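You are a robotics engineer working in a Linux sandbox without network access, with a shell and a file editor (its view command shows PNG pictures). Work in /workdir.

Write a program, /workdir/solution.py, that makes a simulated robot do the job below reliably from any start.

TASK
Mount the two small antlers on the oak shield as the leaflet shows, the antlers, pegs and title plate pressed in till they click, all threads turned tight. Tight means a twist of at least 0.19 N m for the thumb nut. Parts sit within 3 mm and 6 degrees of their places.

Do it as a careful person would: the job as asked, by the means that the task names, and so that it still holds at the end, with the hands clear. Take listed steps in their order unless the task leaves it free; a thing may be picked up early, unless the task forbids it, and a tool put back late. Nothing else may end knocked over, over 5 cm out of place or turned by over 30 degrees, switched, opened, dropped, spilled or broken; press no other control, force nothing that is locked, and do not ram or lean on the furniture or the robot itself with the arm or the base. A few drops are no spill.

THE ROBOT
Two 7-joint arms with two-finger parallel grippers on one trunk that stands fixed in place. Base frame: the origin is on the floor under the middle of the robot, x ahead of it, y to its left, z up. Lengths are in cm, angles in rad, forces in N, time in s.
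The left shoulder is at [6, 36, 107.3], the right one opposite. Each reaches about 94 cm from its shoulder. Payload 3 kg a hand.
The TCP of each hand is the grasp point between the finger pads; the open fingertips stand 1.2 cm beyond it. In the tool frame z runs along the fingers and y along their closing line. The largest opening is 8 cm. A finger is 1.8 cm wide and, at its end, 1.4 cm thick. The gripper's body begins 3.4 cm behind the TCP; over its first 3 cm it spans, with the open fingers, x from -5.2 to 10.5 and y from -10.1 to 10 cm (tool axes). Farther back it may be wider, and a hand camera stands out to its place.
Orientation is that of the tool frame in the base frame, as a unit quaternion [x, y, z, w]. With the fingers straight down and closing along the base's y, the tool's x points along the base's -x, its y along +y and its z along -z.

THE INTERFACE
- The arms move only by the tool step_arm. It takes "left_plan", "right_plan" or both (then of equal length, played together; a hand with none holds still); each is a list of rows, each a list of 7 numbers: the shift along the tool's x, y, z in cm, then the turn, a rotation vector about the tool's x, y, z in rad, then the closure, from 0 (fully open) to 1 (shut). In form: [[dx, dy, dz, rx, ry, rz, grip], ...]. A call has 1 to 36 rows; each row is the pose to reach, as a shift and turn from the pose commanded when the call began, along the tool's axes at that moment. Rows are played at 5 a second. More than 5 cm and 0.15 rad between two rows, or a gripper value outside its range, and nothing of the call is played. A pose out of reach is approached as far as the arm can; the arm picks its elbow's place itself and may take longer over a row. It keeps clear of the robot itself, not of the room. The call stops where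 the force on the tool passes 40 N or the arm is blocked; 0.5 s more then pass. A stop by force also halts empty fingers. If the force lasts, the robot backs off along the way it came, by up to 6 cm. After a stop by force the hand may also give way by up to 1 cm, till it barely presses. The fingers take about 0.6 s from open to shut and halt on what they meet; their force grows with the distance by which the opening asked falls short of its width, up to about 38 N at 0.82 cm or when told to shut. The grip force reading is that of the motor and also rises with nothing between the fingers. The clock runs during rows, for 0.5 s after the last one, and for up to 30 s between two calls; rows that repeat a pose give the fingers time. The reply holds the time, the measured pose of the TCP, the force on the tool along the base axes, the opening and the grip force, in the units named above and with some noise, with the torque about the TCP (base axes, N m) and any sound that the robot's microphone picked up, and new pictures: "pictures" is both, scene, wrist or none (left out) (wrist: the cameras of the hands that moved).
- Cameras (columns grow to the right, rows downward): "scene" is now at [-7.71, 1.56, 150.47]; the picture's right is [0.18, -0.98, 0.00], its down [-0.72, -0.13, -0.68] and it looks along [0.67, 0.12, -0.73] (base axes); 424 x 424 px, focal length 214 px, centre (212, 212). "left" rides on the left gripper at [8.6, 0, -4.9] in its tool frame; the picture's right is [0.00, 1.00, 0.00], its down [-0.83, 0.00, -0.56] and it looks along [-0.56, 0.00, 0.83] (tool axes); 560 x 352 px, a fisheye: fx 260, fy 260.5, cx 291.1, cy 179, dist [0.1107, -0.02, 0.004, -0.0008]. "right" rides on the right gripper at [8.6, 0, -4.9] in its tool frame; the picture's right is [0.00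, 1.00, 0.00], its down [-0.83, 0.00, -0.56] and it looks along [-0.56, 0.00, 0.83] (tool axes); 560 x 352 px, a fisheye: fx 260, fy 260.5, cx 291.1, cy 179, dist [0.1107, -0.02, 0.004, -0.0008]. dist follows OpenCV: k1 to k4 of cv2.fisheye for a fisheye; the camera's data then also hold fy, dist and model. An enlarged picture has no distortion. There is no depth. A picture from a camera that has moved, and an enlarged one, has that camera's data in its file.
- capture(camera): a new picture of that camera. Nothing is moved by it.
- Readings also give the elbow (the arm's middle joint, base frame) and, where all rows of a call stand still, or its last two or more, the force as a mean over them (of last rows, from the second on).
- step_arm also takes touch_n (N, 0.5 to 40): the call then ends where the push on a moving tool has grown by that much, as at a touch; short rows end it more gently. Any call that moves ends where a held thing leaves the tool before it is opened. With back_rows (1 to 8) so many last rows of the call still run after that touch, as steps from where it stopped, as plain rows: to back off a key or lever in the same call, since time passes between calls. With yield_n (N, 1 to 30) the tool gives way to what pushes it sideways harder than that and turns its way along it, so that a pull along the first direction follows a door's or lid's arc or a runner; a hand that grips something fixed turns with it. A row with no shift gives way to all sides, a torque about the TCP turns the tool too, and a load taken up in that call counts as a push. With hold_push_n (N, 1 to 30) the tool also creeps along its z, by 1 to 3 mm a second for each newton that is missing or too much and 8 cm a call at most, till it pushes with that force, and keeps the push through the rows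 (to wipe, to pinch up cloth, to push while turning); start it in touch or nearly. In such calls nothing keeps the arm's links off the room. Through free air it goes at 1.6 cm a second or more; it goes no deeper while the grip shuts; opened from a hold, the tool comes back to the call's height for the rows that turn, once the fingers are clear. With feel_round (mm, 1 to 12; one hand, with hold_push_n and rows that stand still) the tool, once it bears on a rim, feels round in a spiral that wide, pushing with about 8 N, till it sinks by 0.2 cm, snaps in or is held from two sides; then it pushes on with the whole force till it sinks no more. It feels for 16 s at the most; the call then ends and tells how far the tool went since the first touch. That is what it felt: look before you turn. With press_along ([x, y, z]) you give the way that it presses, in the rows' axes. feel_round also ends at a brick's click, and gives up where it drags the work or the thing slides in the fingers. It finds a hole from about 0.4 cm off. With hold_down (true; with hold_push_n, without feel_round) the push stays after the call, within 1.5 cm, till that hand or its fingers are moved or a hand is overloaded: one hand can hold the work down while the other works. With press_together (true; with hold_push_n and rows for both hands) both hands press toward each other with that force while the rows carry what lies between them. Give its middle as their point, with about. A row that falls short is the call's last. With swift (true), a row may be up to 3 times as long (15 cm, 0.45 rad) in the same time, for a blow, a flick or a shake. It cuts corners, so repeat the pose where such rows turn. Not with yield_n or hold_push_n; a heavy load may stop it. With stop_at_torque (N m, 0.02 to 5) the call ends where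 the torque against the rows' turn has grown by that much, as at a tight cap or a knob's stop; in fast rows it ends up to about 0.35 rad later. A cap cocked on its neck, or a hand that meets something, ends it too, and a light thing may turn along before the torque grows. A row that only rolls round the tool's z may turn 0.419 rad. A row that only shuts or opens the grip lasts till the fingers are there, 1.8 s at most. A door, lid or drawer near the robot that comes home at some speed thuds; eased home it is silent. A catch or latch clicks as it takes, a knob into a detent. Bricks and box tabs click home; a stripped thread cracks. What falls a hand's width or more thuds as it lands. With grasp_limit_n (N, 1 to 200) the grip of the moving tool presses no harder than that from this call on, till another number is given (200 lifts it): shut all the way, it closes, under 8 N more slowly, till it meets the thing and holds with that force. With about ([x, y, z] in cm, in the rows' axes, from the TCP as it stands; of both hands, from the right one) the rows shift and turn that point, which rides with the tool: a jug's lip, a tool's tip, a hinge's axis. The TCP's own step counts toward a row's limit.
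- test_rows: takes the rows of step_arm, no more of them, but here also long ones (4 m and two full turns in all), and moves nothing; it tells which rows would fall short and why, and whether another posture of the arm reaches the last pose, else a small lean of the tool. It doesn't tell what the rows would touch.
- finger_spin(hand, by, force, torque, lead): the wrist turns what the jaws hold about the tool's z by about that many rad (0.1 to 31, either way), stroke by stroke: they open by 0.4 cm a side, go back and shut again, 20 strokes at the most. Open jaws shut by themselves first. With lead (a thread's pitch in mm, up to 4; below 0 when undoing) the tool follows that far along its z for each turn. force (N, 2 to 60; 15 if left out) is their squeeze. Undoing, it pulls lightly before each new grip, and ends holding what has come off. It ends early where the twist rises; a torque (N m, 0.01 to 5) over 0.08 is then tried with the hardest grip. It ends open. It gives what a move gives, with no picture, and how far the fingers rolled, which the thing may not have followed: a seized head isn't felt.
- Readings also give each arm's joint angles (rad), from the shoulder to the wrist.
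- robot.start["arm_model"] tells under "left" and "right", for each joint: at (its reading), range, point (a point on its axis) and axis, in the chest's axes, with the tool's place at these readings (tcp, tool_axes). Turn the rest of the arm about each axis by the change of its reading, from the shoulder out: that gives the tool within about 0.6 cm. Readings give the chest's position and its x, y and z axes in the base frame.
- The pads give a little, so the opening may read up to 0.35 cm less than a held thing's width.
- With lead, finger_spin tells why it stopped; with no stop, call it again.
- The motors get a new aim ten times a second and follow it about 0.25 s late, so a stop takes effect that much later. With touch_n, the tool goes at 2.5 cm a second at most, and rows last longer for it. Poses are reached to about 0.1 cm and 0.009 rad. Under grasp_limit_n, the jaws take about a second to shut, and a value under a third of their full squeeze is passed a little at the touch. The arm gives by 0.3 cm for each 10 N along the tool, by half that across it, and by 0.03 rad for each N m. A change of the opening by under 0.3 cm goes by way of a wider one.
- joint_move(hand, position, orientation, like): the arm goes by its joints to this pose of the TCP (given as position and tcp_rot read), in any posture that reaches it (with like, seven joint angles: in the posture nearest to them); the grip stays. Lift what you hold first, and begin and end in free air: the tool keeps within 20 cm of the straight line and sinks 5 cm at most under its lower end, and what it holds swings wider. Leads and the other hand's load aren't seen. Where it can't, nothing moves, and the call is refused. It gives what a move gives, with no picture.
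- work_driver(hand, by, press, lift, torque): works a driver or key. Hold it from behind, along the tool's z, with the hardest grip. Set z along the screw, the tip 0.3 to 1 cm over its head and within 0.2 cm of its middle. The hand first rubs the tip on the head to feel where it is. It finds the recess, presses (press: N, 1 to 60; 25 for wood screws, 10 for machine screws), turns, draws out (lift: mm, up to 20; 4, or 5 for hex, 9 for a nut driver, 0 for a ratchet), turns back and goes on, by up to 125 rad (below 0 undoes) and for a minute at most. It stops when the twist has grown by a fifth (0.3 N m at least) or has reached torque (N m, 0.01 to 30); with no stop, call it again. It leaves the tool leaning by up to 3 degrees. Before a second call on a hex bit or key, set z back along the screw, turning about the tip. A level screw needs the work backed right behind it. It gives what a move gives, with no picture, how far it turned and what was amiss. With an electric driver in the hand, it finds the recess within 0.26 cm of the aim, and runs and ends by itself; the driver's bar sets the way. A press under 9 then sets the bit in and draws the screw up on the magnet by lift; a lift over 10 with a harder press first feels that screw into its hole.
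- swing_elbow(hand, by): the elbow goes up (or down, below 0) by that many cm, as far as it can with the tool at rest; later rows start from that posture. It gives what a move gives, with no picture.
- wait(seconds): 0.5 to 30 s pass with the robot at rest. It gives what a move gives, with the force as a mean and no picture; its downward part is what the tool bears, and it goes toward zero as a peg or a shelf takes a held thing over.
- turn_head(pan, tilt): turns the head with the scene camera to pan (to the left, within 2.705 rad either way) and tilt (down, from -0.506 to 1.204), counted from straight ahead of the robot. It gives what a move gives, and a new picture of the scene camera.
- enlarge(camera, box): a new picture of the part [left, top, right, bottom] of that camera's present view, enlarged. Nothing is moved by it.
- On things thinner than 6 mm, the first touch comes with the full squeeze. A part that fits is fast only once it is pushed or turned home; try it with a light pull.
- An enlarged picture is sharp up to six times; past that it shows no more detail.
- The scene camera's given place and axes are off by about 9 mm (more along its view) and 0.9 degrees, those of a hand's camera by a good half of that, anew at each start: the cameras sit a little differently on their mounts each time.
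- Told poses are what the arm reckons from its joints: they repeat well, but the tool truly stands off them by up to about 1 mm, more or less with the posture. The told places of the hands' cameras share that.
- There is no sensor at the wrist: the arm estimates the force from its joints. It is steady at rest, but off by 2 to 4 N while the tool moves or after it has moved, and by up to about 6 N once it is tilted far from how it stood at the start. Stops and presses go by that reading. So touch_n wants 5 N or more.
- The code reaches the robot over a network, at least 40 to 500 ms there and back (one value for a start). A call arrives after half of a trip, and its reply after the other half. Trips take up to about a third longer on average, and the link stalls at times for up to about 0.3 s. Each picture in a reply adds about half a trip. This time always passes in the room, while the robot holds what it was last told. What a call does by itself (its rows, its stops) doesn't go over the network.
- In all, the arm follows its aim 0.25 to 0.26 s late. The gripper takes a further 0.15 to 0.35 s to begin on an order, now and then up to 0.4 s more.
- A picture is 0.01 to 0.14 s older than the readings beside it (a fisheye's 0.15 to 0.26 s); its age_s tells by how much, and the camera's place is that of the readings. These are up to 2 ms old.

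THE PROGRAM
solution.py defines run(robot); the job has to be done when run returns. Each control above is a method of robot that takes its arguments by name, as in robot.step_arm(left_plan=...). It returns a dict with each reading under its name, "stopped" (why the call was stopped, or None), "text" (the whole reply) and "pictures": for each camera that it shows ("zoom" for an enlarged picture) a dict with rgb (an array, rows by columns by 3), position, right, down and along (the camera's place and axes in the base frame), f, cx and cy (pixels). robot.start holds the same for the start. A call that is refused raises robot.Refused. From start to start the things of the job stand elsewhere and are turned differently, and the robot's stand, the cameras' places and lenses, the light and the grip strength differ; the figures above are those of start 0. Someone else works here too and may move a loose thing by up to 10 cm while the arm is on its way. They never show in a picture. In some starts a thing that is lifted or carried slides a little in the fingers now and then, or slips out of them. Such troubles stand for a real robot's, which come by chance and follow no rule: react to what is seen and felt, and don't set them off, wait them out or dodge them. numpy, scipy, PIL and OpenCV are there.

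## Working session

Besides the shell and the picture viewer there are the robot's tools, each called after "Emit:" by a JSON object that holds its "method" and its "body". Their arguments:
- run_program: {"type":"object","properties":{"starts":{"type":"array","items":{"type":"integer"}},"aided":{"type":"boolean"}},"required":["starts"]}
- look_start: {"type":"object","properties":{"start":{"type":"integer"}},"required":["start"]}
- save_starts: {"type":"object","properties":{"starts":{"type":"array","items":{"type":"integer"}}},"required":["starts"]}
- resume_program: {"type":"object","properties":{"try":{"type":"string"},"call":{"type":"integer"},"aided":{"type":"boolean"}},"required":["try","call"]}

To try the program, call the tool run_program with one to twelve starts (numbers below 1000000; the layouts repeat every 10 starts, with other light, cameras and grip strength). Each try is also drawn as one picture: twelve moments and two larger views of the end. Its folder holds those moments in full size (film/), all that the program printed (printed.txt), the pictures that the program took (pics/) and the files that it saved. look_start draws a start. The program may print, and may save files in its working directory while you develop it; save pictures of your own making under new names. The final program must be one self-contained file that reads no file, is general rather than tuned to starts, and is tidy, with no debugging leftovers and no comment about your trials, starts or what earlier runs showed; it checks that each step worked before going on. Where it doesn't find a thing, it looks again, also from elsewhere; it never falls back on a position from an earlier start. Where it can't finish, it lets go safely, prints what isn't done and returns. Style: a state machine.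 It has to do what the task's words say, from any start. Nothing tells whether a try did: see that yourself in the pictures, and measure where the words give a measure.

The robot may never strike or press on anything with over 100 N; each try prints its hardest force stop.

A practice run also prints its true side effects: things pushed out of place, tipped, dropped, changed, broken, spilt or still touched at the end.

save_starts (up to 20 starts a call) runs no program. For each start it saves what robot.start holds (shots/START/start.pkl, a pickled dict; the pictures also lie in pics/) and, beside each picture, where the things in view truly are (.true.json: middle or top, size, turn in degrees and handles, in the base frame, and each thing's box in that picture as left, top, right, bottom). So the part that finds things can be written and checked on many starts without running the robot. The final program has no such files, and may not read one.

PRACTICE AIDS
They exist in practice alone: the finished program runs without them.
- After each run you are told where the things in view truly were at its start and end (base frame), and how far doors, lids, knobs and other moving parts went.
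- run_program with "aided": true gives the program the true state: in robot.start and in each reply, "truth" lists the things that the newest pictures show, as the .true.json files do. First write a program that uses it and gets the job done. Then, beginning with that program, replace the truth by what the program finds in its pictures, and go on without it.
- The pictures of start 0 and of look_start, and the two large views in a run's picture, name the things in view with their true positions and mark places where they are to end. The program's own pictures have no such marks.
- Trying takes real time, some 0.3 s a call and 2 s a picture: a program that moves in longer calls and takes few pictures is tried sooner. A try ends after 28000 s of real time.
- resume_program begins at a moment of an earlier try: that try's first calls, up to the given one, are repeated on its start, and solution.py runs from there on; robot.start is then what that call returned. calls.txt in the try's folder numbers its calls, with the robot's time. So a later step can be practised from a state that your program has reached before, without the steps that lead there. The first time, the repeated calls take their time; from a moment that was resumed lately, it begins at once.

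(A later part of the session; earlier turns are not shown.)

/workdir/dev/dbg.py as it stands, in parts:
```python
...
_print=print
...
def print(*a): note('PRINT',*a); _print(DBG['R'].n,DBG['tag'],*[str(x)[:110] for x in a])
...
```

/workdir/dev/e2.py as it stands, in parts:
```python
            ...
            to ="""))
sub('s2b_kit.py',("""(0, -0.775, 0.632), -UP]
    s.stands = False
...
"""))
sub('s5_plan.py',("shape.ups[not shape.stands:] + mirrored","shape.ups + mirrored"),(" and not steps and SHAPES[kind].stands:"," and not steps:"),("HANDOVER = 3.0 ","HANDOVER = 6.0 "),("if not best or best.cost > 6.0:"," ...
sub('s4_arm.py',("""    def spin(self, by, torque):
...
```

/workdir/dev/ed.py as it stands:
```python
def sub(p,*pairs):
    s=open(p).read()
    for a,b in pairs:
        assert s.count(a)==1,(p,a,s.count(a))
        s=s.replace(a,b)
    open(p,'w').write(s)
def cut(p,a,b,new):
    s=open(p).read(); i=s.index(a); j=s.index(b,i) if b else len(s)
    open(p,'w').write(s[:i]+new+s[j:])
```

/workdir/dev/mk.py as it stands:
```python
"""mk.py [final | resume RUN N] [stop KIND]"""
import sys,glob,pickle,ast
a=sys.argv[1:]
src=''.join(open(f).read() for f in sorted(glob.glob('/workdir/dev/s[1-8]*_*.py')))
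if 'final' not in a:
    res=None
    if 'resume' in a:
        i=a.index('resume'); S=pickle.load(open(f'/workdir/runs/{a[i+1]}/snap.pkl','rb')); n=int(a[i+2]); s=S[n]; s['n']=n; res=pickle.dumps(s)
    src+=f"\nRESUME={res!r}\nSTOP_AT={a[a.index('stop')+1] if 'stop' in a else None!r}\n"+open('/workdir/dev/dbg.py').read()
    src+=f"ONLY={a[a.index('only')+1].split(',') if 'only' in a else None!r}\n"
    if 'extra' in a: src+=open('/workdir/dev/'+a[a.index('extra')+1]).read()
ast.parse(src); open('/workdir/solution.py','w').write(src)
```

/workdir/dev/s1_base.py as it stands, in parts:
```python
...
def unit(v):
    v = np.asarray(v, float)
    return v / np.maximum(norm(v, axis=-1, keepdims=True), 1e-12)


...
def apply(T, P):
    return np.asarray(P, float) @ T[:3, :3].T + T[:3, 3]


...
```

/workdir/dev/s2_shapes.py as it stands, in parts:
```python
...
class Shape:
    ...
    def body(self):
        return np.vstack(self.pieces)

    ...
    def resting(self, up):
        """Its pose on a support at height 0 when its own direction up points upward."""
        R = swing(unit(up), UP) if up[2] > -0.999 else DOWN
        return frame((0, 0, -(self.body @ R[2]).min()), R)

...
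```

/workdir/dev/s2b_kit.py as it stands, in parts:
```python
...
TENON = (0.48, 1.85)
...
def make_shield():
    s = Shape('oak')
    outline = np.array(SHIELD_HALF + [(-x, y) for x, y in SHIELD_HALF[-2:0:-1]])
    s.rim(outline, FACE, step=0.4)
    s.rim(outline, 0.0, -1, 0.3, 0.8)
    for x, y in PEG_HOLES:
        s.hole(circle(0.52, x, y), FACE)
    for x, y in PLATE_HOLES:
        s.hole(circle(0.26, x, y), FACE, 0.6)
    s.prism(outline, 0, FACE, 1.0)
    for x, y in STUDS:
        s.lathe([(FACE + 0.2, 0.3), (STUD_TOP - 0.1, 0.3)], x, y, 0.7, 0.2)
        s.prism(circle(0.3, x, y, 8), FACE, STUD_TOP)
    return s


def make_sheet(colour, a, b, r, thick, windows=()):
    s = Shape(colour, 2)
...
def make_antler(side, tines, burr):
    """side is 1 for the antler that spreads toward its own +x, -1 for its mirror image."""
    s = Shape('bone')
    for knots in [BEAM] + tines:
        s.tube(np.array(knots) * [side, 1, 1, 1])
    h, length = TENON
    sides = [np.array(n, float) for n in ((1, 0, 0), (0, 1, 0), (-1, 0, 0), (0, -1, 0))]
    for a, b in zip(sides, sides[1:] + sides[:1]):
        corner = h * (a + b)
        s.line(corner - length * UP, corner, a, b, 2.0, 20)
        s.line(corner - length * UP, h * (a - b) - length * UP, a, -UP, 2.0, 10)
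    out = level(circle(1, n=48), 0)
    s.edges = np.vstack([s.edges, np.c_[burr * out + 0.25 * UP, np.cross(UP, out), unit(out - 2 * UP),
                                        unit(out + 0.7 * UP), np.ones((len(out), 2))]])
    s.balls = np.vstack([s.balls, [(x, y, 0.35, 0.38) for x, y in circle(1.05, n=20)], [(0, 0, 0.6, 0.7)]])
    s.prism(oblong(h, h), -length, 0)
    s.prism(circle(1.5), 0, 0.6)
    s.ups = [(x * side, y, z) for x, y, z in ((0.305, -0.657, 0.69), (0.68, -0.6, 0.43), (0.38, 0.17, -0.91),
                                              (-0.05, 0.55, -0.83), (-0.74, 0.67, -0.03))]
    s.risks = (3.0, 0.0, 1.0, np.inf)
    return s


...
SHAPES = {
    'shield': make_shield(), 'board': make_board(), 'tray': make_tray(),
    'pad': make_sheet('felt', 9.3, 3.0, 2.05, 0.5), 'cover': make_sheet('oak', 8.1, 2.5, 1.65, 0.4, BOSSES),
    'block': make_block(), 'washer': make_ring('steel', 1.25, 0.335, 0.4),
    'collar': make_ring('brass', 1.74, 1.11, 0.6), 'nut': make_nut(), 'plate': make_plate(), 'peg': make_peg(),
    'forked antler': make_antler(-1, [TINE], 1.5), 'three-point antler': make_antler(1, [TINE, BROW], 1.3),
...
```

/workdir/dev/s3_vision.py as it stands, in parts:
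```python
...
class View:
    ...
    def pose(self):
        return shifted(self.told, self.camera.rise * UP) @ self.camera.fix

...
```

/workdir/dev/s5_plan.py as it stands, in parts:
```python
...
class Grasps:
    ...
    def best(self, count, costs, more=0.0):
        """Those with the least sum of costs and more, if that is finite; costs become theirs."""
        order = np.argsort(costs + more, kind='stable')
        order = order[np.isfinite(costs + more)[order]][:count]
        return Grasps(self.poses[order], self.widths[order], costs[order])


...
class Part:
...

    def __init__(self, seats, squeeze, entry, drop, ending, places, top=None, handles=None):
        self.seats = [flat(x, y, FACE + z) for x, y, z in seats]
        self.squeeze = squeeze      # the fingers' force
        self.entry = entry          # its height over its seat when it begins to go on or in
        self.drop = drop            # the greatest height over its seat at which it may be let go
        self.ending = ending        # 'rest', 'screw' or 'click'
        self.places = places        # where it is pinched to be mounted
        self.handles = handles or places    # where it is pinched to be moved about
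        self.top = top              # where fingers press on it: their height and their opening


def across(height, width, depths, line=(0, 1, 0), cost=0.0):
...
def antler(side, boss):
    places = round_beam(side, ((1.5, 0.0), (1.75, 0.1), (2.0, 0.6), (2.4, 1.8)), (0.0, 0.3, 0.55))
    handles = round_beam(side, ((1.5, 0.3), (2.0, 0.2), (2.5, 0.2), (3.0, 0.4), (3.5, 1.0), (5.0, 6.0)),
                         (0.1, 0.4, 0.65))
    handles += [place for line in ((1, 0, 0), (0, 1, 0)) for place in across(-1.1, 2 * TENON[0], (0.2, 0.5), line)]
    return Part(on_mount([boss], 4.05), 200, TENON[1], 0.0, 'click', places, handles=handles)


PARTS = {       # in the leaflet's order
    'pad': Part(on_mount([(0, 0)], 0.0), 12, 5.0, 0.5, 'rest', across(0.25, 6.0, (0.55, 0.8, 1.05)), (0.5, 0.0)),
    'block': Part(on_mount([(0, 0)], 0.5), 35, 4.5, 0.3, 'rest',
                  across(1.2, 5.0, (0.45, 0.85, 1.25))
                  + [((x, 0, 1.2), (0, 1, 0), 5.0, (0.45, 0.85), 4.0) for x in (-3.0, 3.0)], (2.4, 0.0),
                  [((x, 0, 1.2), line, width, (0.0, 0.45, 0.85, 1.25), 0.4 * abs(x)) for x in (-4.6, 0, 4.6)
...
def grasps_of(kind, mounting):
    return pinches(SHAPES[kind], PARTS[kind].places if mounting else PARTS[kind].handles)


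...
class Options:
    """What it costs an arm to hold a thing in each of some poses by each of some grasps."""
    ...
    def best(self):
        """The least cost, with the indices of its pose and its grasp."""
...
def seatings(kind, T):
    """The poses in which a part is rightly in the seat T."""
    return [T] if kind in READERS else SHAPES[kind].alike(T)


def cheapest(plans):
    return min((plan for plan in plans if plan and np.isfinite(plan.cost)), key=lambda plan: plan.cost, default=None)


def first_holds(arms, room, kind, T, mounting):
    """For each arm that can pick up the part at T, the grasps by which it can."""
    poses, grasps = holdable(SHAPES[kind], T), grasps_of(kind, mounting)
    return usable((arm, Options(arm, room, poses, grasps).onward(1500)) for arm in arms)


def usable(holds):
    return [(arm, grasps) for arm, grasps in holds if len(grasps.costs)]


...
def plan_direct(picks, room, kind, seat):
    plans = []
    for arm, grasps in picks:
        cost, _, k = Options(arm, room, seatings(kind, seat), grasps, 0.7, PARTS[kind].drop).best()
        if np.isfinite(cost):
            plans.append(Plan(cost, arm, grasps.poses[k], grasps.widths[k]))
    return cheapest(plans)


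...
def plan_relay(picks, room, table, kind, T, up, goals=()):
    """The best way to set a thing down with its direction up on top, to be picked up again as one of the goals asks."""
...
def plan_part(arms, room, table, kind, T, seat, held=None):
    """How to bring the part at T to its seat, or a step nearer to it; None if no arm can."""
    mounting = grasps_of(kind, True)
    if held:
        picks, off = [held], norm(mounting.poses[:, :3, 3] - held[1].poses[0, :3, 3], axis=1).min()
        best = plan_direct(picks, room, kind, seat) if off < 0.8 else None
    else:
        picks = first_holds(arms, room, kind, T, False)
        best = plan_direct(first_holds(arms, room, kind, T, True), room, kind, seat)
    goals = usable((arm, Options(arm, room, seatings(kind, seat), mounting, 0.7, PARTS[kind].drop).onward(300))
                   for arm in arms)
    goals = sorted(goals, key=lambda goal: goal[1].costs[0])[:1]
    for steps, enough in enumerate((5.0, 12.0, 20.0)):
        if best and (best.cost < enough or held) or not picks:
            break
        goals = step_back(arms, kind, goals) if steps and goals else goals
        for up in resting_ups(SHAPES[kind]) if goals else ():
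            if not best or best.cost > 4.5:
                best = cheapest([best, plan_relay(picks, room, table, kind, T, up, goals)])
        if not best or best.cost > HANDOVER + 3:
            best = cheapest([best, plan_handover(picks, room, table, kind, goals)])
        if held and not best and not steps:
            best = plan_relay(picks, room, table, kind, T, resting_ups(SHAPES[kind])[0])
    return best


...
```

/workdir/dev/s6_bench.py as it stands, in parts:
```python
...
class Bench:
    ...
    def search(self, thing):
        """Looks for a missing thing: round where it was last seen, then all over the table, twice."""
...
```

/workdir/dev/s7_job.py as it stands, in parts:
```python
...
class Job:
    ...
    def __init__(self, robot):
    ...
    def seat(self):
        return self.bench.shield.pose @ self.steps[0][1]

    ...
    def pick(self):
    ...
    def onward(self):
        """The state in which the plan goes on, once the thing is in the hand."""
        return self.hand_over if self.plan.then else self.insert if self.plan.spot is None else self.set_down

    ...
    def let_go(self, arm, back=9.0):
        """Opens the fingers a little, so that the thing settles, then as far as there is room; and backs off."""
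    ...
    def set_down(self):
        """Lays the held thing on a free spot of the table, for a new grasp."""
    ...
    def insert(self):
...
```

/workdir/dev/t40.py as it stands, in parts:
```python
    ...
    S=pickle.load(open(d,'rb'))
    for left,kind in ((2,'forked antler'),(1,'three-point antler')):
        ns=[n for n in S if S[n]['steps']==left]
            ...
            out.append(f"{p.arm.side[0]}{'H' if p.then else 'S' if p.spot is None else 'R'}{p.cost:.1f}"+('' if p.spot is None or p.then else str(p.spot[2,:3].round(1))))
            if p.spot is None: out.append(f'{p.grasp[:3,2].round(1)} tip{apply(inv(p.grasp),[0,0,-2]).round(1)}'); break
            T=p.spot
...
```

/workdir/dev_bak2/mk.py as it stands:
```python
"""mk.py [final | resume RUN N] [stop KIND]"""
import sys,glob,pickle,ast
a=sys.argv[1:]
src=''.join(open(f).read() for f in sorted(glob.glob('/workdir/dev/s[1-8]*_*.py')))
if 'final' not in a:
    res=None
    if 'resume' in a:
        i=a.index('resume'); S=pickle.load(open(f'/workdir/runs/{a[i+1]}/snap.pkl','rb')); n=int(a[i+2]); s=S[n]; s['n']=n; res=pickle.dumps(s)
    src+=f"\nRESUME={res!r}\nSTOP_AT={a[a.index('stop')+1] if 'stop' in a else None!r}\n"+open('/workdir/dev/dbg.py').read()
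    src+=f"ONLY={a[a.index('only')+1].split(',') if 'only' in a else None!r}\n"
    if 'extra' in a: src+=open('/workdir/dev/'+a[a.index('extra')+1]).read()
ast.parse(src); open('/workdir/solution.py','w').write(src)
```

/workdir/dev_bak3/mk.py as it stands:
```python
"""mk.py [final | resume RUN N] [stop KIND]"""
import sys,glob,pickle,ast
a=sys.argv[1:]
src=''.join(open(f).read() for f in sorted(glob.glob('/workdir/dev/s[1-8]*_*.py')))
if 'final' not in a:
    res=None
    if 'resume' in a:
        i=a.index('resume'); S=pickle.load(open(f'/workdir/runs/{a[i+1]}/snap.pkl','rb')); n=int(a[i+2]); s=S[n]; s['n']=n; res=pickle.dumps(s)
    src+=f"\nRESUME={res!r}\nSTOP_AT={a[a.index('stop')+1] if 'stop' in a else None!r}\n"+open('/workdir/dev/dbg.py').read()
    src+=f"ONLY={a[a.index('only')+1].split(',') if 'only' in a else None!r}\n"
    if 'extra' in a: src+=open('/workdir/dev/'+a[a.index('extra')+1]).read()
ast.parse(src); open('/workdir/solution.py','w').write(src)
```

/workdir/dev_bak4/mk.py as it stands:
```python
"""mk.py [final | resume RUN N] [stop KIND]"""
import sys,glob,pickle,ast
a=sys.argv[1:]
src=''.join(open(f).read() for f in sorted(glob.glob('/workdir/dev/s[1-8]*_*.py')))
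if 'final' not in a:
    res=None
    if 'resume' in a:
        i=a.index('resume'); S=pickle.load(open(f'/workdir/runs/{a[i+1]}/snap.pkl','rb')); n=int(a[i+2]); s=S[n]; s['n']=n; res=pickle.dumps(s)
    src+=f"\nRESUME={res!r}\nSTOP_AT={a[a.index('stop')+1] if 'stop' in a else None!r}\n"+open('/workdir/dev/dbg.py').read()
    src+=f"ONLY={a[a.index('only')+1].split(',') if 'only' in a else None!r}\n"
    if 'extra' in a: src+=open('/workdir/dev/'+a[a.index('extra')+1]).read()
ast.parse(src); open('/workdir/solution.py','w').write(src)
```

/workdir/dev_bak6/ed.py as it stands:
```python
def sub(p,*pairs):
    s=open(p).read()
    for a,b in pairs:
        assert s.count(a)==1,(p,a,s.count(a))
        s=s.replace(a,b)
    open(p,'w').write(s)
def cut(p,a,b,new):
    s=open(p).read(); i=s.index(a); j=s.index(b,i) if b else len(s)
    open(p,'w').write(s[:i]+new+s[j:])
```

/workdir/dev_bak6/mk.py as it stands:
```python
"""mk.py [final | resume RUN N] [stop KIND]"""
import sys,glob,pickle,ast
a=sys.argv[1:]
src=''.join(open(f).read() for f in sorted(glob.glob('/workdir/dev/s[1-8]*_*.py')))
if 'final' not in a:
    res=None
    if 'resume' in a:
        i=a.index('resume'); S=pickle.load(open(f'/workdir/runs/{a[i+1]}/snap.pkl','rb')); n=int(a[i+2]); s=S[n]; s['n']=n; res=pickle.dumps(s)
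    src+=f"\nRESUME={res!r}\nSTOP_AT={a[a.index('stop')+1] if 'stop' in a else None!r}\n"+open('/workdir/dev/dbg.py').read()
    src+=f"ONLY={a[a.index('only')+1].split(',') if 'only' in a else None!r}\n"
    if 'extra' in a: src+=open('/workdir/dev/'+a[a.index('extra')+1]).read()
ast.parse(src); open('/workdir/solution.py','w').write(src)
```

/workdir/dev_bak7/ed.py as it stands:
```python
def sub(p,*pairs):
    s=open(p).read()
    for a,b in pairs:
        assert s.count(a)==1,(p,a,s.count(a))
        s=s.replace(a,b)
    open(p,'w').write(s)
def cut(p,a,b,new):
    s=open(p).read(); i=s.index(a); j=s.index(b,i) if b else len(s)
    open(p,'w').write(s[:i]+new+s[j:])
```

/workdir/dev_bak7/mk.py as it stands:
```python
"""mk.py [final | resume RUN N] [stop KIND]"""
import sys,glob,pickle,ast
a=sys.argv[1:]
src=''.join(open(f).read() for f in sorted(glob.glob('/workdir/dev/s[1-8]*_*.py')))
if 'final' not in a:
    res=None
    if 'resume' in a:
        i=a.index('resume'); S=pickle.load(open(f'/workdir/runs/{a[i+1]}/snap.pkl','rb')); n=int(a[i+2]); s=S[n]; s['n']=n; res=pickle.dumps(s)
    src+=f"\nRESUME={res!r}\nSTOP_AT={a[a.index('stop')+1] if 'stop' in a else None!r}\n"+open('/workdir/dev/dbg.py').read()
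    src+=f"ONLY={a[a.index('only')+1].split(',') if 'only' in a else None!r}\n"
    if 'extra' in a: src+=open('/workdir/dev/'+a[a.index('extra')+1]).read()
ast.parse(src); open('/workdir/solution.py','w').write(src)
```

```bash
cd /workdir/dev; python3 - <<'E'
from off import *
for kind in ('three-point antler',):
    s=SHAPES[kind]
    r=s.rings; w=r[:,6]**2*np.r_[np.minimum(norm(np.diff(r[:,:3],axis=0),axis=1),1.0),0.3]*np.pi
    pts=np.vstack([r[:,:3],[0,0,-1],[0,0,.3]]); w=np.r_[w,(2*TENON[0])**2*TENON[1],np.pi*1.45**2*.55]
    c=(pts*w[:,None]).sum(0)/w.sum()
    T=s.resting(s.ups[0]); b=apply(T,s.body); cc=apply(T,c); k=b[:,2]<0.7
    print(np.c_[b[k]-cc*[1,1,0],s.body[k]].round(2))
    h=ConvexHull(s.body)
    for eq,sx in zip(h.equations,h.simplices):
        up=-eq[:3]; P=s.body[sx]; q=c-(c@eq[:3]+eq[3])*eq[:3]
        A=np.c_[P[1]-P[0],P[2]-P[0]]; uv=np.linalg.lstsq(A,q-P[0],rcond=None)[0]
        area=norm(np.cross(*A.T))/2
        if area>4 and up@unit(np.array(s.ups[0]))>0.7: print(up.round(3),'h',round(-(c@eq[:3]+eq[3]),2),'area',round(area,1),'bary',np.r_[1-uv.sum(),uv].round(2),P.round(1).tolist())
E
grep -h -A3 "three-.set_down" /workdir/runs/04[3-8]*/trace.txt | head -0; for r in /workdir/runs/04[3-8]*/; do awk '/== three-.set_down/{f=1} f&&/fit three/{l=$0} f&&/== three-.choose/{print FILENAME,l; f=0}' $r/trace.txt 2>/dev/null | cut -c15-160; done
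```

```text
[[ 3.39  9.8   0.65  6.57 12.98  7.88]
 [ 3.19  9.69  0.64  6.36 12.88  7.86]
 [ 3.13 10.45  0.59  6.38 13.47  8.34]
 [ 3.05 10.36  0.47  6.26 13.47  8.22]
 [ 2.9  10.27  0.46  6.1  13.4   8.21]
 [ 2.78 10.24  0.57  6.01 13.29  8.3 ]
 [ 2.99 10.52  0.56  6.25 13.53  8.41]
 [ 2.97 10.63  0.51  6.22 13.65  8.46]
 [ 2.87 10.72  0.52  6.15 13.69  8.56]
 [ 2.77 10.73  0.6   6.07 13.63  8.65]
 [ 2.71 10.65  0.69  6.03 13.51  8.67]
 [ 2.94 10.44  0.64  6.21 13.41  8.43]
 [-0.15  6.63  0.63  2.84 10.21  6.87]
 [-0.21  6.52  0.55  2.74 10.17  6.75]
 [-0.34  6.44  0.54  2.61 10.11  6.74]
 [-0.47  6.45  0.62  2.51 10.05  6.84]
 [-1.1  -6.65  0.22  0.24  0.48 -1.85]
 [-1.56 -6.71  0.07 -0.24  0.48 -1.85]
 [-1.81 -6.91  0.16 -0.48  0.24 -1.85]
 [-1.87 -7.27  0.47 -0.48 -0.24 -1.85]
 [-0.9  -6.8   0.45  0.48  0.24 -1.85]
 [-0.87 -6.62  0.29  0.48  0.48 -1.85]
 [-1.78 -6.73  0.   -0.48  0.48 -1.85]
 [-1.9  -7.45  0.63 -0.48 -0.48 -1.85]
 [-1.29 -6.24  0.64  0.24  0.48 -1.23]
 [-1.74 -6.3   0.5  -0.24  0.48 -1.23]
 [-2.   -6.51  0.58 -0.48  0.24 -1.23]
 [-1.97 -6.33  0.43 -0.48  0.48 -1.23]
 [-2.61 -5.    0.67 -0.85  1.23  0.  ]
 [-2.33 -4.86  0.65 -0.57  1.39  0.  ]]
[ 0.378 -0.681  0.627] h 3.04 area 18.7 bary [0.27 0.17 0.56] [[6.1, 13.4, 8.2], [2.6, 10.1, 6.7], [-0.5, 0.5, -1.8]]
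[ 0.702 -0.586  0.404] h 3.09 area 9.1 bary [0.36 0.49 0.15] [[-1.1, 1.1, 0.0], [2.6, 10.1, 6.7], [-0.5, 0.5, -1.8]]
[-0.414 -0.405  0.815] h 2.69 area 8.6 bary [ 0.52  0.73 -0.26] [[0.5, 0.5, -1.8], [7.8, 9.9, 6.6], [7.3, 11.2, 6.9]]
[-0.268 -0.503  0.822] h 2.79 area 6.3 bary [ 0.54 -0.41  0.87] [[0.5, 0.5, -1.8], [7.0, 12.2, 7.4], [7.3, 11.2, 6.9]]
[-0.166 -0.554  0.816] h 2.85 area 5.9 bary [ 0.57  0.91 -0.48] [[0.5, 0.5, -1.8], [7.0, 12.2, 7.4], [6.6, 13.0, 7.9]]
[-0.065 -0.593  0.802] h 2.91 area 4.3 bary [ 0.59 -0.63  1.04] [[0.5, 0.5, -1.8], [6.3, 13.5, 8.2], [6.6, 13.0, 7.9]]
[ 0.811 -0.523  0.261] h 3.1 area 9.5 bary [0.44 0.1  0.47] [[2.5, 10.0, 6.8], [-0.1, 5.0, 4.8], [-1.3, 0.7, 0.0]]
[-0.    -0.613  0.79 ] h 2.93 area 7.9 bary [ 0.97  0.38 -0.35] [[0.5, 0.5, -1.8], [6.3, 13.5, 8.2], [-0.5, 0.5, -1.8]]
047_start70//trace.txt  411       fit three-point antler m0.66 s1.00 d [-0.76  0.2   0.  ] [-2.  -2.7  6. ] 
047_start70//trace.txt  455       fit three-point antler m0.92 s0.88 d [-0.02 -0.04  0.  ] [-0.2 -1.9 -0. ] 
047_start70//trace.txt  477       fit three-point antler m0.91 s0.89 d [-0.08 -0.05  0.  ] [-0.1 -2.   0. ] 
047_start72//trace.txt  388       fit three-point antler m0.88 s1.00 d [-0.05 -0.13  0.  ] [ 0.7 -1.5  0.4] 
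047_start73//trace.txt  430       fit three-point antler m0.91 s1.00 d [-0.05 -0.08  0.  ] [-0.4 -2.   0.8] 
047_start74//trace.txt  397       fit three-point antler m0.79 s1.00 d [-0.62 -0.23  0.  ] [-0.1 -3.7  7.9] 
047_start74//trace.txt  440       fit three-point antler m0.70 s0.82 d [-0.16 -0.15 -0.  ] [-0.1 -1.4 -0.5] 
048_start76//trace.txt 
048_start78//trace.txt  455       fit three-point antler m0.74 s0.92 d [-0.1   0.02  0.  ] [ 0.1  0.5 -0.8] 
048_start79//trace.txt  412       fit three-point antler m0.67 s0.99 d [-0.66  0.24  0.  ] [-1.4 -1.7  6.5] 
048_start79//trace.txt  449       fit three-point antler m0.82 s0.99 d [ 0.2  -0.07  0.  ] [-0.6 -0.6 -3.1] 
048_start79//trace.txt  474       fit three-point antler m0.85 s0.94 d [-0.01  0.15  0.01] [-1.5 -0.9  0.9] 
048_start79//trace.txt  493       fit three-point antler m0.91 s0.97 d [ 0.23 -0.21 -0.  ] [-1.6 -1.9 -1.9] 
```

```bash
cd /workdir/dev; grep -n "0\.7, " s5_plan.py s7_job.py; python3 - <<'E'
from ed import *
sub('s5_plan.py',
("    def __init__(self, seats, squeeze, entry, drop, ending, places, top=None, handles=None):","    def __init__(self, seats, squeeze, entry, drop, ending, places, top=None, handles=None, spare=0.7):"),
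("        self.top = top              # where fingers press on it: their height and their opening\n","        self.top = top              # where fingers press on it: their height and their opening\n        self.spare = spare          # how much wider the fingers need room to open once it is mounted\n"),
("'click', places, handles=handles)","'click', places, handles=handles, spare=1.6)"),
("""    plans = []
    for arm, grasps in picks:
        cost, _, k = Options(arm, room, seatings(kind, seat), grasps, 0.7, PARTS[kind].drop).best()
""","""    plans = []
    for arm, grasps in picks:
        cost, _, k = mountings(arm, room, kind, seat, grasps).best()
"""),
("""    goals = usable((arm, Options(arm, room, seatings(kind, seat), mounting, 0.7, PARTS[kind].drop).onward(300))
                   for arm in arms)
""","""    goals = usable((arm, mountings(arm, room, kind, seat, mounting).onward(300)) for arm in arms)
"""),
("def cheapest(plans):",'''def mountings(arm, room, kind, seat, grasps):
    """The options of an arm for putting a part in its seat."""
    return Options(arm, room, seatings(kind, seat), grasps, PARTS[kind].spare, PARTS[kind].drop)


def cheapest(plans):'''))
sub('s2b_kit.py',("s.risks = (3.0,","s.risks = (5.2,"))
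sub('t40.py',("tip{apply(inv(p.grasp),[0,0,-2]).round(1)}","at{p.grasp[:3,3].round(1)} y{p.grasp[:3,1].round(1)}"),("for left,kind in ((2,'forked antler'),(1,'three-point antler')):","for left,kind in ((2,'forked antler'),(1,'three-point antler'))[int(sys.argv[1]):]:"))
E
python3 t40.py 0
```

```text
s5_plan.py:127:    'washer': Part(on_mount(STUDS, 3.3), 15, 1.7, 0.7, 'rest', across(0.2, 2.5, (0.55, 0.8, 1.1)), (0.4, 1.0)),
s5_plan.py:128:    'nut': Part(on_mount(STUDS, 3.7 + THREAD), 20, 0.7, 0.1, 'screw', across(1.15, 2.4, (0.45, 0.7, 0.95))),
s5_plan.py:130:    'plate': Part([(0, 0, -1.2)], 30, 1.2, 0.7, 'click',
s5_plan.py:131:                  across(1.45, 7.2, (0.7, 1.05), (1, 0, 0)) + across(1.45, 2.4, (0.45, 0.7, 1.05))
s5_plan.py:132:                  + [((x, 0, 1.45), (0, 1, 0), 2.4, (0.7, 1.05), 1.2) for x in (-2.2, 2.2)], (1.7, 0.0)),
s5_plan.py:275:        cost, _, k = Options(arm, room, seatings(kind, seat), grasps, 0.7, PARTS[kind].drop).best()
s5_plan.py:408:    goals = usable((arm, Options(arm, room, seatings(kind, seat), mounting, 0.7, PARTS[kind].drop).onward(300))
s7_job.py:361:        options = Options(arm, self.bench.room(), seatings(thing.kind, seat), hold, 0.7, self.part.drop + 0.25)
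s7_job.py:519:                for yaw in np.arange(12) * np.pi / 6 for lean in np.arange(-0.6, 0.7, 0.15)]
9 048_start79 fork [87. 54. 76.] 1s lS1.7 [-0.   0.3 -1. ] at[-0.6  0.7  3.3] y[-0.8 -0.5 -0.2]
9 048_start79 thre [ 83. -17.  76.] 11s rR12.0[ 0.3 -0.7  0.7] lS4.4 [-0.2  0.3 -0.9] at[0.7 0.6 3.5] y[-0.9  0.4  0.3]
8 048_start78 fork [87. 50. 76.] 0s lS1.6 [-0.   0.3 -1. ] at[-0.6  0.7  3.3] y[-0.8 -0.5 -0.2]
8 048_start78 thre [ 83. -22.  76.] 4s rR9.5[ 0.7 -0.6  0.4] lS5.5 [-0.6  0.3 -0.7] at[1.5 1.6 4. ] y[-0.7  0.1  0.7]
7 048_start77 fork [87. 50. 76.] 1s lS1.6 [-0.   0.3 -1. ] at[-0.6  0.7  3.3] y[-0.8 -0.5 -0.2]
7 048_start77 thre [ 83. -22.  76.] 0s rS2.8 [-0.   0.5 -0.8] at[0.9 0.8 3.8] y[-0.8  0.4  0.3]
6 048_start76 fork [87. 55. 76.] 1s lS1.7 [-0.1  0.4 -0.9] at[-0.6  0.6  3.5] y[-0.8 -0.5 -0.2]
6 048_start76 thre [ 83. -17.  76.] 2s rR9.3[ 0.3 -0.7  0.7] lS1.8 [-0.2  0.3 -0.9] at[0.7 0.6 3.5] y[-0.9  0.4  0.3]
5 048_start75 fork [87. 50. 76.] 0s lS1.6 [-0.   0.3 -1. ] at[-0.6  0.7  3.3] y[-0.8 -0.5 -0.2]
5 048_start75 thre [ 83. -22.  76.] 2s rR9.2[ 0.3 -0.7  0.7] lS1.8 [-0.2  0.3 -0.9] at[0.7 0.6 3.5] y[-0.9  0.4  0.3]
4 047_start74 fork [87. 54. 76.] 0s lS1.6 [-0.1  0.4 -0.9] at[-0.6  0.6  3.5] y[-0.8 -0.5 -0.2]
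4 047_start74 thre [ 83. -17.  76.] 2s rR9.7[ 0.3 -0.7  0.7] lS1.5 [-0.2  0.3 -0.9] at[0.7 0.6 3.5] y[-0.9  0.4  0.3]
3 047_start73 fork [87. 60. 76.] 0s lS1.8 [-0.1  0.4 -0.9] at[-0.6  0.5  3.5] y[-0.8 -0.5 -0.2]
3 047_start73 thre [ 83. -12.  76.] 2s rR9.3[ 0.3 -0.7  0.7] lS1.5 [-0.2  0.3 -0.9] at[0.7 0.6 3.5] y[-0.9  0.4  0.3]
2 047_start72 fork [87. 60. 76.] 0s lS1.8 [-0.1  0.4 -0.9] at[-0.6  0.5  3.5] y[-0.8 -0.5 -0.2]
2 047_start72 thre [ 83. -12.  76.] 2s rR9.3[ 0.3 -0.7  0.7] lS1.5 [-0.2  0.3 -0.9] at[0.7 0.6 3.5] y[-0.9  0.4  0.3]
1 047_start71 fork [87. 50. 76.] 0s lS1.6 [-0.   0.3 -1. ] at[-0.6  0.7  3.3] y[-0.8 -0.5 -0.2]
1 047_start71 thre [ 83. -22.  76.] 2s rR9.1[ 0.3 -0.7  0.7] lS1.6 [-0.   0.2 -1. ] at[0.7 0.6 3.5] y[-0.8  0.5  0.2]
0 047_start70 fork [87. 59. 76.] 1s lS1.9 [-0.1  0.4 -0.9] at[-0.6  0.5  3.5] y[-0.8 -0.5 -0.2]
0 047_start70 thre [ 83. -12.  76.] 10s rR12.1[ 0.3 -0.7  0.7] lS4.4 [ 0.1  0.4 -0.9] at[0.6 0.5 3.5] y[-0.8  0.5  0.2]
```

```bash
cd /workdir; cat > dev/x12.py <<'E'

def choose(self):
    bench=self.bench; kind='three-point antler'; shape=SHAPES[kind]; a,b=[unit(np.array(u)) for u in shape.ups[:2]]
    thing=self.thing=[t for t in bench.things if t.kind==kind][0]; n=0
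    while n<18:
      try:
        bias=(0.0,0.11,0.22)[n%3]
        if not thing.known and not bench.search(thing): _print('lost'); return None
        room=bench.room(thing); arm=bench.arms[1]
        goals=usable([(bench.arms[0],mountings(bench.arms[0],room,kind,self.seat,grasps_of(kind,True)).onward(300))])
        up=unit(a+bias*(b-a)); picks=first_holds(bench.arms,room,kind,thing.pose,False)
        plan=plan_relay([p for p in picks if p[0] is arm],room,bench.table,kind,thing.pose,up,goals) or plan_relay(picks,room,bench.table,kind,thing.pose,up,goals)
        direct=bool(plan)
        plan=plan or plan_part(bench.arms,room,bench.table,kind,thing.pose,self.seat)
        if plan.spot is None or plan.then: plan=plan_relay(picks,room,bench.table,kind,thing.pose,b)
        if not plan: _print('no plan'); return None
        self.plan=plan; self.tries=0
        if self.pick()!=self.set_down: continue
        self.set_down(); known=thing.known
        if not known: bench.search(thing)
        _print(n,DBG['R'].n,'bias',bias if direct else 'other',plan.arm.side,'G',plan.grasp[:3,3].round(1),'want',plan.spot[2,:3].round(2),'got',thing.pose[2,:3].round(2),'' if known else 'NOT SEEN THERE',round(gap(thing.pose,plan.spot)[0],1))
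        n+=direct
      except Trouble as e:
        _print(e); self.let_go(self.arm); thing.known=False; n+=1
    return None
Job.choose=choose
E
grep -n "== three-.choose" runs/048_start75/trace.txt | head -2; grep -n "== three-.choose" runs/048_start77/trace.txt | head -2
```

```text
983: 416 == three-.choose tries 0 t None
558: 373 == three-.choose tries 0 t None
```

```bash
cd /workdir; python3 dev/mk.py resume 048_start77 373 extra x12.py
```

```text
(no output)
```

Emit:
{"method": "resume_program", "body": {"try": "048_start77", "call": 373, "aided": true}}

```text
start 77: the program ran to its end; ended at 1173 s after 96 calls; force stops 0; side effects: none; picture: runs/050_start77/film.png
truly, at the start (base frame, cm): oak shield middle [69.8, 19.1, 77.5], turned -87.0 degrees; backing pad middle [59.7, 44.1, 75.8], turned -87.0 degrees; walnut block middle [77.5, 42.3, 75.7], turned -92.0 degrees; leather cover middle [68.7, 44.6, 75.8], turned -87.0 degrees; thick washer middle [63.1, -2.5, 76.5], turned 180.0 degrees; thick washer middle [63.1, -8.3, 76.5], turned 180.0 degrees; brass collar middle [63.1, -15.0, 76.6], turned 180.0 degrees; brass collar middle [63.1, -21.8, 76.6], turned 180.0 degrees; thumb nut middle [87.8, 9.6, 74.8], turned -72.0 degrees; thumb nut middle [78.0, 1.1, 74.8], turned -161.0 degrees; forked antler middle [91.3, 43.3, 74.9], turned -172.0 degrees; three-point antler middle [87.3, -15.3, 74.8], turned -8.0 degrees; title plate middle [75.8, -24.1, 74.8], turned 103.0 degrees; hanging peg middle [57.5, -23.2, 76.9], turned 19.0 degrees; hanging peg middle [86.2, -1.8, 76.9], turned -68.0 degrees; hanging peg middle [62.9, -26.6, 76.9], turned 103.0 degrees
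truly, at the end (base frame, cm): oak shield middle [69.6, 19.1, 77.5], turned -87.0 degrees; backing pad middle [75.1, 19.3, 76.2], turned -87.0 degrees; walnut block middle [75.0, 19.3, 78.2], turned -87.0 degrees; leather cover middle [75.1, 19.3, 79.1], turned -87.0 degrees; thick washer middle [74.7, 25.6, 79.5], turned -174.0 degrees; thick washer middle [75.4, 13.3, 79.5], turned -151.0 degrees; brass collar middle [74.9, 21.7, 79.6], turned -150.0 degrees; brass collar middle [75.2, 17.1, 79.6], turned -118.0 degrees; thumb nut middle [75.5, 13.2, 80.5], turned 12.0 degrees; thumb nut middle [74.7, 25.6, 80.5], turned 149.0 degrees; forked antler middle [80.8, 25.3, 83.3], turned -86.0 degrees; three-point antler middle [88.6, -7.9, 77.0], turned 99.0 degrees; title plate middle [68.8, 19.0, 75.7], turned -86.0 degrees; hanging peg middle [64.7, 25.0, 77.6], turned 35.0 degrees; hanging peg middle [61.6, 18.6, 77.6], turned -23.0 degrees; hanging peg middle [65.6, 12.5, 77.7], turned 134.0 degrees
0 393 bias 0.0 right G [0.5 0.5 2.7] want [ 0.3  -0.66  0.69] got [ 0.31 -0.66  0.68]  0.1
1 413 bias 0.11 right G [0.5 0.5 2.7] want [ 0.35 -0.66  0.67] got [ 0.35 -0.67  0.65]  0.1
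2 435 bias 0.22 right G [1.  1.  3.4] want [ 0.39 -0.66  0.64] got [ 0.37 -0.67  0.64]  0.2
3 469 bias 0.0 right G [0.5 0.5 2.7] want [ 0.3  -0.66  0.69] got [ 0.36  0.16 -0.92] NOT SEEN THERE 9.4
no plan
real 158 pics 26
```

```bash
cd /workdir; python3 - <<'E'
import sys; sys.path.insert(0,'dev')
from ed import *
sub('dev/x12.py',("bias=(0.0,0.11,0.22)[n%3]","bias=(0.2,0.3,0.12)[n%3]"),("round(gap(thing.pose,plan.spot)[0],1))","round(gap(thing.pose,plan.spot)[0],1),[(t['tilt'],t['centre'][2]) for t in DBG['R'].truth if 'three' in t['name']])"),
("    while n<18:","    _print([t for t in DBG['R'].truth or [] if 'three' in t['name']])\n    while n<21:"),
("plan=plan_relay(picks,room,bench.table,kind,thing.pose,b)","plan=plan_relay(picks,room,bench.table,kind,thing.pose,b) or plan_relay(picks,room,bench.table,kind,thing.pose,shape.ups[2])"))
E
python3 dev/mk.py resume 048_start77 373 extra x12.py
```

```text
(no output)
```

Emit:
{"method": "resume_program", "body": {"try": "048_start77", "call": 373, "aided": true}}

```text
start 77: the program ran to its end; ended at 1546 s after 405 calls; force stops 0; side effects: none; picture: runs/051_start77/film.png
truly, at the start (base frame, cm): oak shield middle [69.8, 19.1, 77.5], turned -87.0 degrees; backing pad middle [59.7, 44.1, 75.8], turned -87.0 degrees; walnut block middle [77.5, 42.3, 75.7], turned -92.0 degrees; leather cover middle [68.7, 44.6, 75.8], turned -87.0 degrees; thick washer middle [63.1, -2.5, 76.5], turned 180.0 degrees; thick washer middle [63.1, -8.3, 76.5], turned 180.0 degrees; brass collar middle [63.1, -15.0, 76.6], turned 180.0 degrees; brass collar middle [63.1, -21.8, 76.6], turned 180.0 degrees; thumb nut middle [87.8, 9.6, 74.8], turned -72.0 degrees; thumb nut middle [78.0,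 1.1, 74.8], turned -161.0 degrees; forked antler middle [91.3, 43.3, 74.9], turned -172.0 degrees; three-point antler middle [87.3, -15.3, 74.8], turned -8.0 degrees; title plate middle [75.8, -24.1, 74.8], turned 103.0 degrees; hanging peg middle [57.5, -23.2, 76.9], turned 19.0 degrees; hanging peg middle [86.2, -1.8, 76.9], turned -68.0 degrees; hanging peg middle [62.9, -26.6, 76.9], turned 103.0 degrees
truly, at the end (base frame, cm): oak shield middle [69.6, 19.1, 77.5], turned -87.0 degrees; backing pad middle [75.1, 19.3, 76.2], turned -87.0 degrees; walnut block middle [75.0, 19.3, 78.2], turned -87.0 degrees; leather cover middle [75.1, 19.3, 79.1], turned -87.0 degrees; thick washer middle [74.7, 25.6, 79.5], turned -174.0 degrees; thick washer middle [75.4, 13.3, 79.5], turned -151.0 degrees; brass collar middle [74.9, 21.7, 79.6], turned -150.0 degrees; brass collar middle [75.2, 17.1, 79.6], turned -118.0 degrees; thumb nut middle [75.5, 13.2, 80.5], turned 12.0 degrees; thumb nut middle [74.7, 25.6, 80.5], turned 149.0 degrees; forked antler middle [80.8, 25.3, 83.3], turned -86.0 degrees; three-point antler middle [79.4, -0.9, 74.9], turned -5.0 degrees; title plate middle [68.8, 19.0, 75.7], turned -86.0 degrees; hanging peg middle [64.7, 25.0, 77.6], turned 35.0 degrees; hanging peg middle [61.6, 18.6, 77.6], turned -23.0 degrees; hanging peg middle [65.6, 12.5, 77.7], turned 134.0 degrees
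[{'name': 'three-point antler', 'centre': [87.3, -15.3, 74.8], 'size': [9.5, 15.3, 10.6], 'yaw': -8.0, 'tilt': 47, 'foot_top_z': [64.7, 85.0]}]
0 393 bias 0.2 right G [0.5 0.5 2.7] want [ 0.39 -0.66  0.65] got [ 0.38 -0.67  0.64]  0.2 [(50, 74.9)]
1 414 bias 0.3 right G [0.5 0.5 2.7] want [ 0.43 -0.65  0.63] got [ 0.39 -0.67  0.64]  0.2 [(50, 74.9)]
2 432 bias 0.12 right G [0.5 0.5 2.7] want [ 0.35 -0.66  0.67] got [ 0.36 -0.67  0.65]  0.3 [(50, 74.9)]
3 452 bias 0.2 right G [0.5 0.5 2.7] want [ 0.39 -0.66  0.65] got [ 0.38 -0.67  0.64]  0.2 [(50, 74.9)]
4 471 bias 0.3 right G [1.  1.  3.4] want [ 0.43 -0.65  0.63] got [ 0.37 -0.68  0.64]  0.3 [(50, 74.9)]
5 491 bias 0.12 right G [0.5 0.5 2.7] want [ 0.35 -0.66  0.67] got [ 0.35 -0.67  0.65]  0.1 [(50, 74.9)]
6 511 bias 0.2 right G [0.5 0.5 2.7] want [ 0.39 -0.66  0.65] got [ 0.38 -0.67  0.64]  0.2 [(50, 74.9)]
7 530 bias 0.3 right G [1.  1.  3.4] want [ 0.43 -0.65  0.63] got [ 0.38 -0.67  0.64]  0.2 [(50, 74.9)]
8 549 bias 0.12 right G [0.5 0.5 2.7] want [ 0.35 -0.66  0.67] got [ 0.36 -0.67  0.65]  0.2 [(50, 74.9)]
9 567 bias 0.2 right G [0.5 0.5 2.7] want [ 0.39 -0.66  0.65] got [ 0.37 -0.67  0.65]  0.1 [(50, 74.9)]
10 586 bias 0.3 right G [1.  1.  3.4] want [ 0.43 -0.65  0.63] got [ 0.37 -0.67  0.64]  0.2 [(50, 74.9)]
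11 606 bias 0.12 right G [0.5 0.5 2.7] want [ 0.35 -0.66  0.67] got [ 0.36 -0.67  0.65]  0.2 [(50, 74.9)]
12 624 bias 0.2 right G [0.5 0.5 2.7] want [ 0.39 -0.66  0.65] got [ 0.38 -0.67  0.64]  0.2 [(50, 74.9)]
13 644 bias 0.3 right G [1.  1.  3.4] want [ 0.43 -0.65  0.63] got [ 0.37 -0.67  0.64]  0.2 [(50, 74.9)]
14 665 bias 0.12 right G [0.5 0.5 2.7] want [ 0.35 -0.66  0.67] got [ 0.36 -0.67  0.65]  0.1 [(50, 74.9)]
15 685 bias 0.2 right G [0.5 0.5 2.7] want [ 0.39 -0.66  0.65] got [ 0.37 -0.67  0.65]  0.2 [(50, 74.9)]
16 705 bias 0.3 right G [1.  1.  3.4] want [ 0.43 -0.65  0.63] got [ 0.37 -0.68  0.64]  0.3 [(50, 74.9)]
17 724 bias 0.12 right G [0.5 0.5 2.7] want [ 0.35 -0.66  0.67] got [ 0.36 -0.67  0.65]  0.2 [(50, 74.9)]
18 742 bias 0.2 right G [0.5 0.5 2.7] want [ 0.39 -0.66  0.65] got [ 0.37 -0.67  0.65]  0.2 [(50, 74.9)]
19 760 bias 0.3 right G [1.  1.  3.4] want [ 0.43 -0.65  0.63] got [ 0.38 -0.67  0.64]  0.2 [(50, 74.9)]
20 778 bias 0.12 right G [0.5 0.5 2.7] want [ 0.35 -0.66  0.67] got [ 0.36 -0.67  0.65]  0.2 [(50, 74.9)]
real 484 pics 105
```

```bash
cd /workdir/dev; python3 - <<'E'
from ed import *
cut('s2b_kit.py',"    s.ups = [(x * side","    return s\n\n\ndef make_board",'''    s.ups = [(x * side, y, z) for x, y, z in ((0.305, -0.657, 0.69), (0.39, -0.665, 0.635), (0.68, -0.6, 0.43),
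                                              (0.38, 0.17, -0.91), (-0.05, 0.55, -0.83), (-0.74, 0.67, -0.03))]
    s.risks = (np.inf, 0.0, 0.0, 1.0, np.inf)
''')
E
python3 - <<'E'
from off import *
s=SHAPES['forked antler']
r=s.rings; w=r[:,6]**2*np.r_[np.minimum(norm(np.diff(r[:,:3],axis=0),axis=1),1.0),0.3]*np.pi
pts=np.vstack([r[:,:3],[0,0,-1],[0,0,.3]]); w=np.r_[w,(2*TENON[0])**2*TENON[1],np.pi*1.45**2*.55]
c=(pts*w[:,None]).sum(0)/w.sum(); h=ConvexHull(s.body)
for eq,sx in zip(h.equations,h.simplices):
    up=-eq[:3]; P=s.body[sx]; q=c-(c@eq[:3]+eq[3])*eq[:3]
    A=np.c_[P[1]-P[0],P[2]-P[0]]; uv=np.linalg.lstsq(A,q-P[0],rcond=None)[0]; b=np.r_[1-uv.sum(),uv]
    if b.min()>-0.05: print(up.round(3),'h',round(-(c@eq[:3]+eq[3]),2),'area',round(norm(np.cross(*A.T))/2,1),'bary',b.round(2))
E
grep -n "ups" s*.py | grep -v "^s2b"; python3 t40.py 0
```

```text
[-0.702 -0.586  0.404] h 3.13 area 9.1 bary [0.18 0.49 0.33]
[-0.378 -0.681  0.627] h 3.06 area 18.7 bary [0.56 0.29 0.14]
[-0.419  0.154 -0.895] h 1.74 area 3.1 bary [0.7  0.14 0.16]
[ 0.057  0.547 -0.836] h 1.86 area 0.4 bary [0.42 0.32 0.26]
[0.808 0.575 0.125] h 1.59 area 1.3 bary [0.15 0.15 0.7 ]
[ 0.729  0.684 -0.041] h 1.57 area 2.1 bary [0.31 0.26 0.42]
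[ 0.615  0.763 -0.2  ] h 1.58 area 1.6 bary [0.69 0.17 0.14]
[0.813 0.565 0.137] h 1.59 area 3.3 bary [-0.03  0.3   0.72]
s2_shapes.py:57:        self.ups = [UP]                     # its directions that can point up when it lies, the usual one first
s2_shapes.py:203:        ups, middle = [T[:3, :3] @ turn @ unit(up) for up in self.ups], frame(apply(T, self.middle))
s2_shapes.py:204:        return [middle @ frame(R=swing(up, UP)) @ inv(middle) @ T for up in ups if up[2] > 0.95]
s5_plan.py:262:    return next((cost for own, cost in zip(shape.ups, shape.risks) if np.allclose(own, up)), 1.0)
s5_plan.py:265:def resting_ups(shape):
s5_plan.py:267:    ups = [np.array(up, float) for up in shape.ups if np.isfinite(risk(shape, up))]
s5_plan.py:268:    ups += [up * [-1, 1, 1] for up in ups if up[0] and not shape.turns]
s5_plan.py:269:    return sorted(ups, key=lambda up: risk(shape, up))
s5_plan.py:332:    ups = sorted((rot(z=2.4 * k) @ rot(y=np.arccos(1 - k / 40))[:, 2] for k in range(81)),
s5_plan.py:334:    return (cheapest(plan_relay(picks, room, table, kind, T, up) for up in resting_ups(shape))
s5_plan.py:335:            or next(filter(None, (plan_relay(picks, room, table, kind, T, up) for up in ups)), None))
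s5_plan.py:391:    ups = resting_ups(shape)
s5_plan.py:393:             for up in ups]
s5_plan.py:395:        lying_costs = [table_costs(arm, shape, up, handles) for up in ups]
s5_plan.py:420:        for up in resting_ups(SHAPES[kind]) if goals else ():
s5_plan.py:426:            best = plan_relay(picks, room, table, kind, T, resting_ups(SHAPES[kind])[0])
s6_bench.py:174:            guesses = scan.guesses(shape.ups[0], 4, (0, 1.6) if thing.kind in ('pad', 'cover') else (0,))
s6_bench.py:203:        starts = [T] + [pose for up in shape.ups for _, pose in scan.guesses(up, 3)]
s6_bench.py:225:        for _, T in sorted((guess for up in shape.ups for guess in scan.guesses(up, 5)), key=lambda guess: -guess[0]):
9 048_start79 fork [87. 54. 76.] 1s lS1.7 [-0.   0.3 -1. ] at[-0.6  0.7  3.3] y[-0.8 -0.5 -0.2]
9 048_start79 thre [ 83. -17.  76.] 3s rR7.5[ 0.4 -0.7  0.6] lS4.3 [-0.2  0.3 -0.9] at[0.7 0.6 3.5] y[-0.9  0.4  0.3]
8 048_start78 fork [87. 50. 76.] 0s lS1.6 [-0.   0.3 -1. ] at[-0.6  0.7  3.3] y[-0.8 -0.5 -0.2]
8 048_start78 thre [ 83. -22.  76.] 2s rR4.5[ 0.4 -0.7  0.6] lS1.7 [-0.2  0.3 -0.9] at[0.7 0.6 3.5] y[-0.9  0.4  0.3]
7 048_start77 fork [87. 50. 76.] 0s lS1.6 [-0.   0.3 -1. ] at[-0.6  0.7  3.3] y[-0.8 -0.5 -0.2]
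7 048_start77 thre [ 83. -22.  76.] 0s rS2.8 [-0.   0.5 -0.8] at[0.9 0.8 3.8] y[-0.8  0.4  0.3]
6 048_start76 fork [87. 55. 76.] 0s lS1.7 [-0.1  0.4 -0.9] at[-0.6  0.6  3.5] y[-0.8 -0.5 -0.2]
6 048_start76 thre [ 83. -17.  76.] 2s rR4.7[ 0.4 -0.7  0.6] lS2.2 [-0.2  0.3 -0.9] at[1.  1.  3.6] y[-0.8  0.4  0.3]
5 048_start75 fork [87. 50. 76.] 0s lS1.6 [-0.   0.3 -1. ] at[-0.6  0.7  3.3] y[-0.8 -0.5 -0.2]
5 048_start75 thre [ 83. -22.  76.] 2s rR4.6[ 0.4 -0.7  0.6] lS2.3 [-0.1  0.5 -0.9] at[1.  0.8 3.8] y[-0.8  0.4  0.3]
4 047_start74 fork [87. 54. 76.] 0s lS1.6 [-0.1  0.4 -0.9] at[-0.6  0.6  3.5] y[-0.8 -0.5 -0.2]
4 047_start74 thre [ 83. -17.  76.] 2s rR4.9[ 0.4 -0.7  0.6] lS1.7 [-0.2  0.3 -0.9] at[0.7 0.6 3.5] y[-0.9  0.4  0.3]
3 047_start73 fork [87. 60. 76.] 0s lS1.8 [-0.1  0.4 -0.9] at[-0.6  0.5  3.5] y[-0.8 -0.5 -0.2]
3 047_start73 thre [ 83. -12.  76.] 2s rR4.8[ 0.4 -0.7  0.6] lS1.9 [-0.2  0.3 -0.9] at[1.  1.  3.6] y[-0.8  0.4  0.3]
2 047_start72 fork [87. 60. 76.] 0s lS1.8 [-0.1  0.4 -0.9] at[-0.6  0.5  3.5] y[-0.8 -0.5 -0.2]
2 047_start72 thre [ 83. -12.  76.] 2s rR4.8[ 0.4 -0.7  0.6] lS2.0 [-0.2  0.3 -0.9] at[0.7 0.6 3.5] y[-0.9  0.4  0.3]
1 047_start71 fork [87. 50. 76.] 0s lS1.6 [-0.   0.3 -1. ] at[-0.6  0.7  3.3] y[-0.8 -0.5 -0.2]
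1 047_start71 thre [ 83. -22.  76.] 1s rR4.3[ 0.4 -0.7  0.6] lS2.0 [-0.2  0.2 -1. ] at[0.8 0.7 3.5] y[-0.9  0.4  0.3]
0 047_start70 fork [87. 59. 76.] 0s lS1.9 [-0.1  0.4 -0.9] at[-0.6  0.5  3.5] y[-0.8 -0.5 -0.2]
0 047_start70 thre [ 83. -12.  76.] 3s rR8.0[ 0.4 -0.7  0.6] lS5.3 [-0.   0.5 -0.8] at[0.9 0.8 3.8] y[-0.8  0.4  0.3]
```

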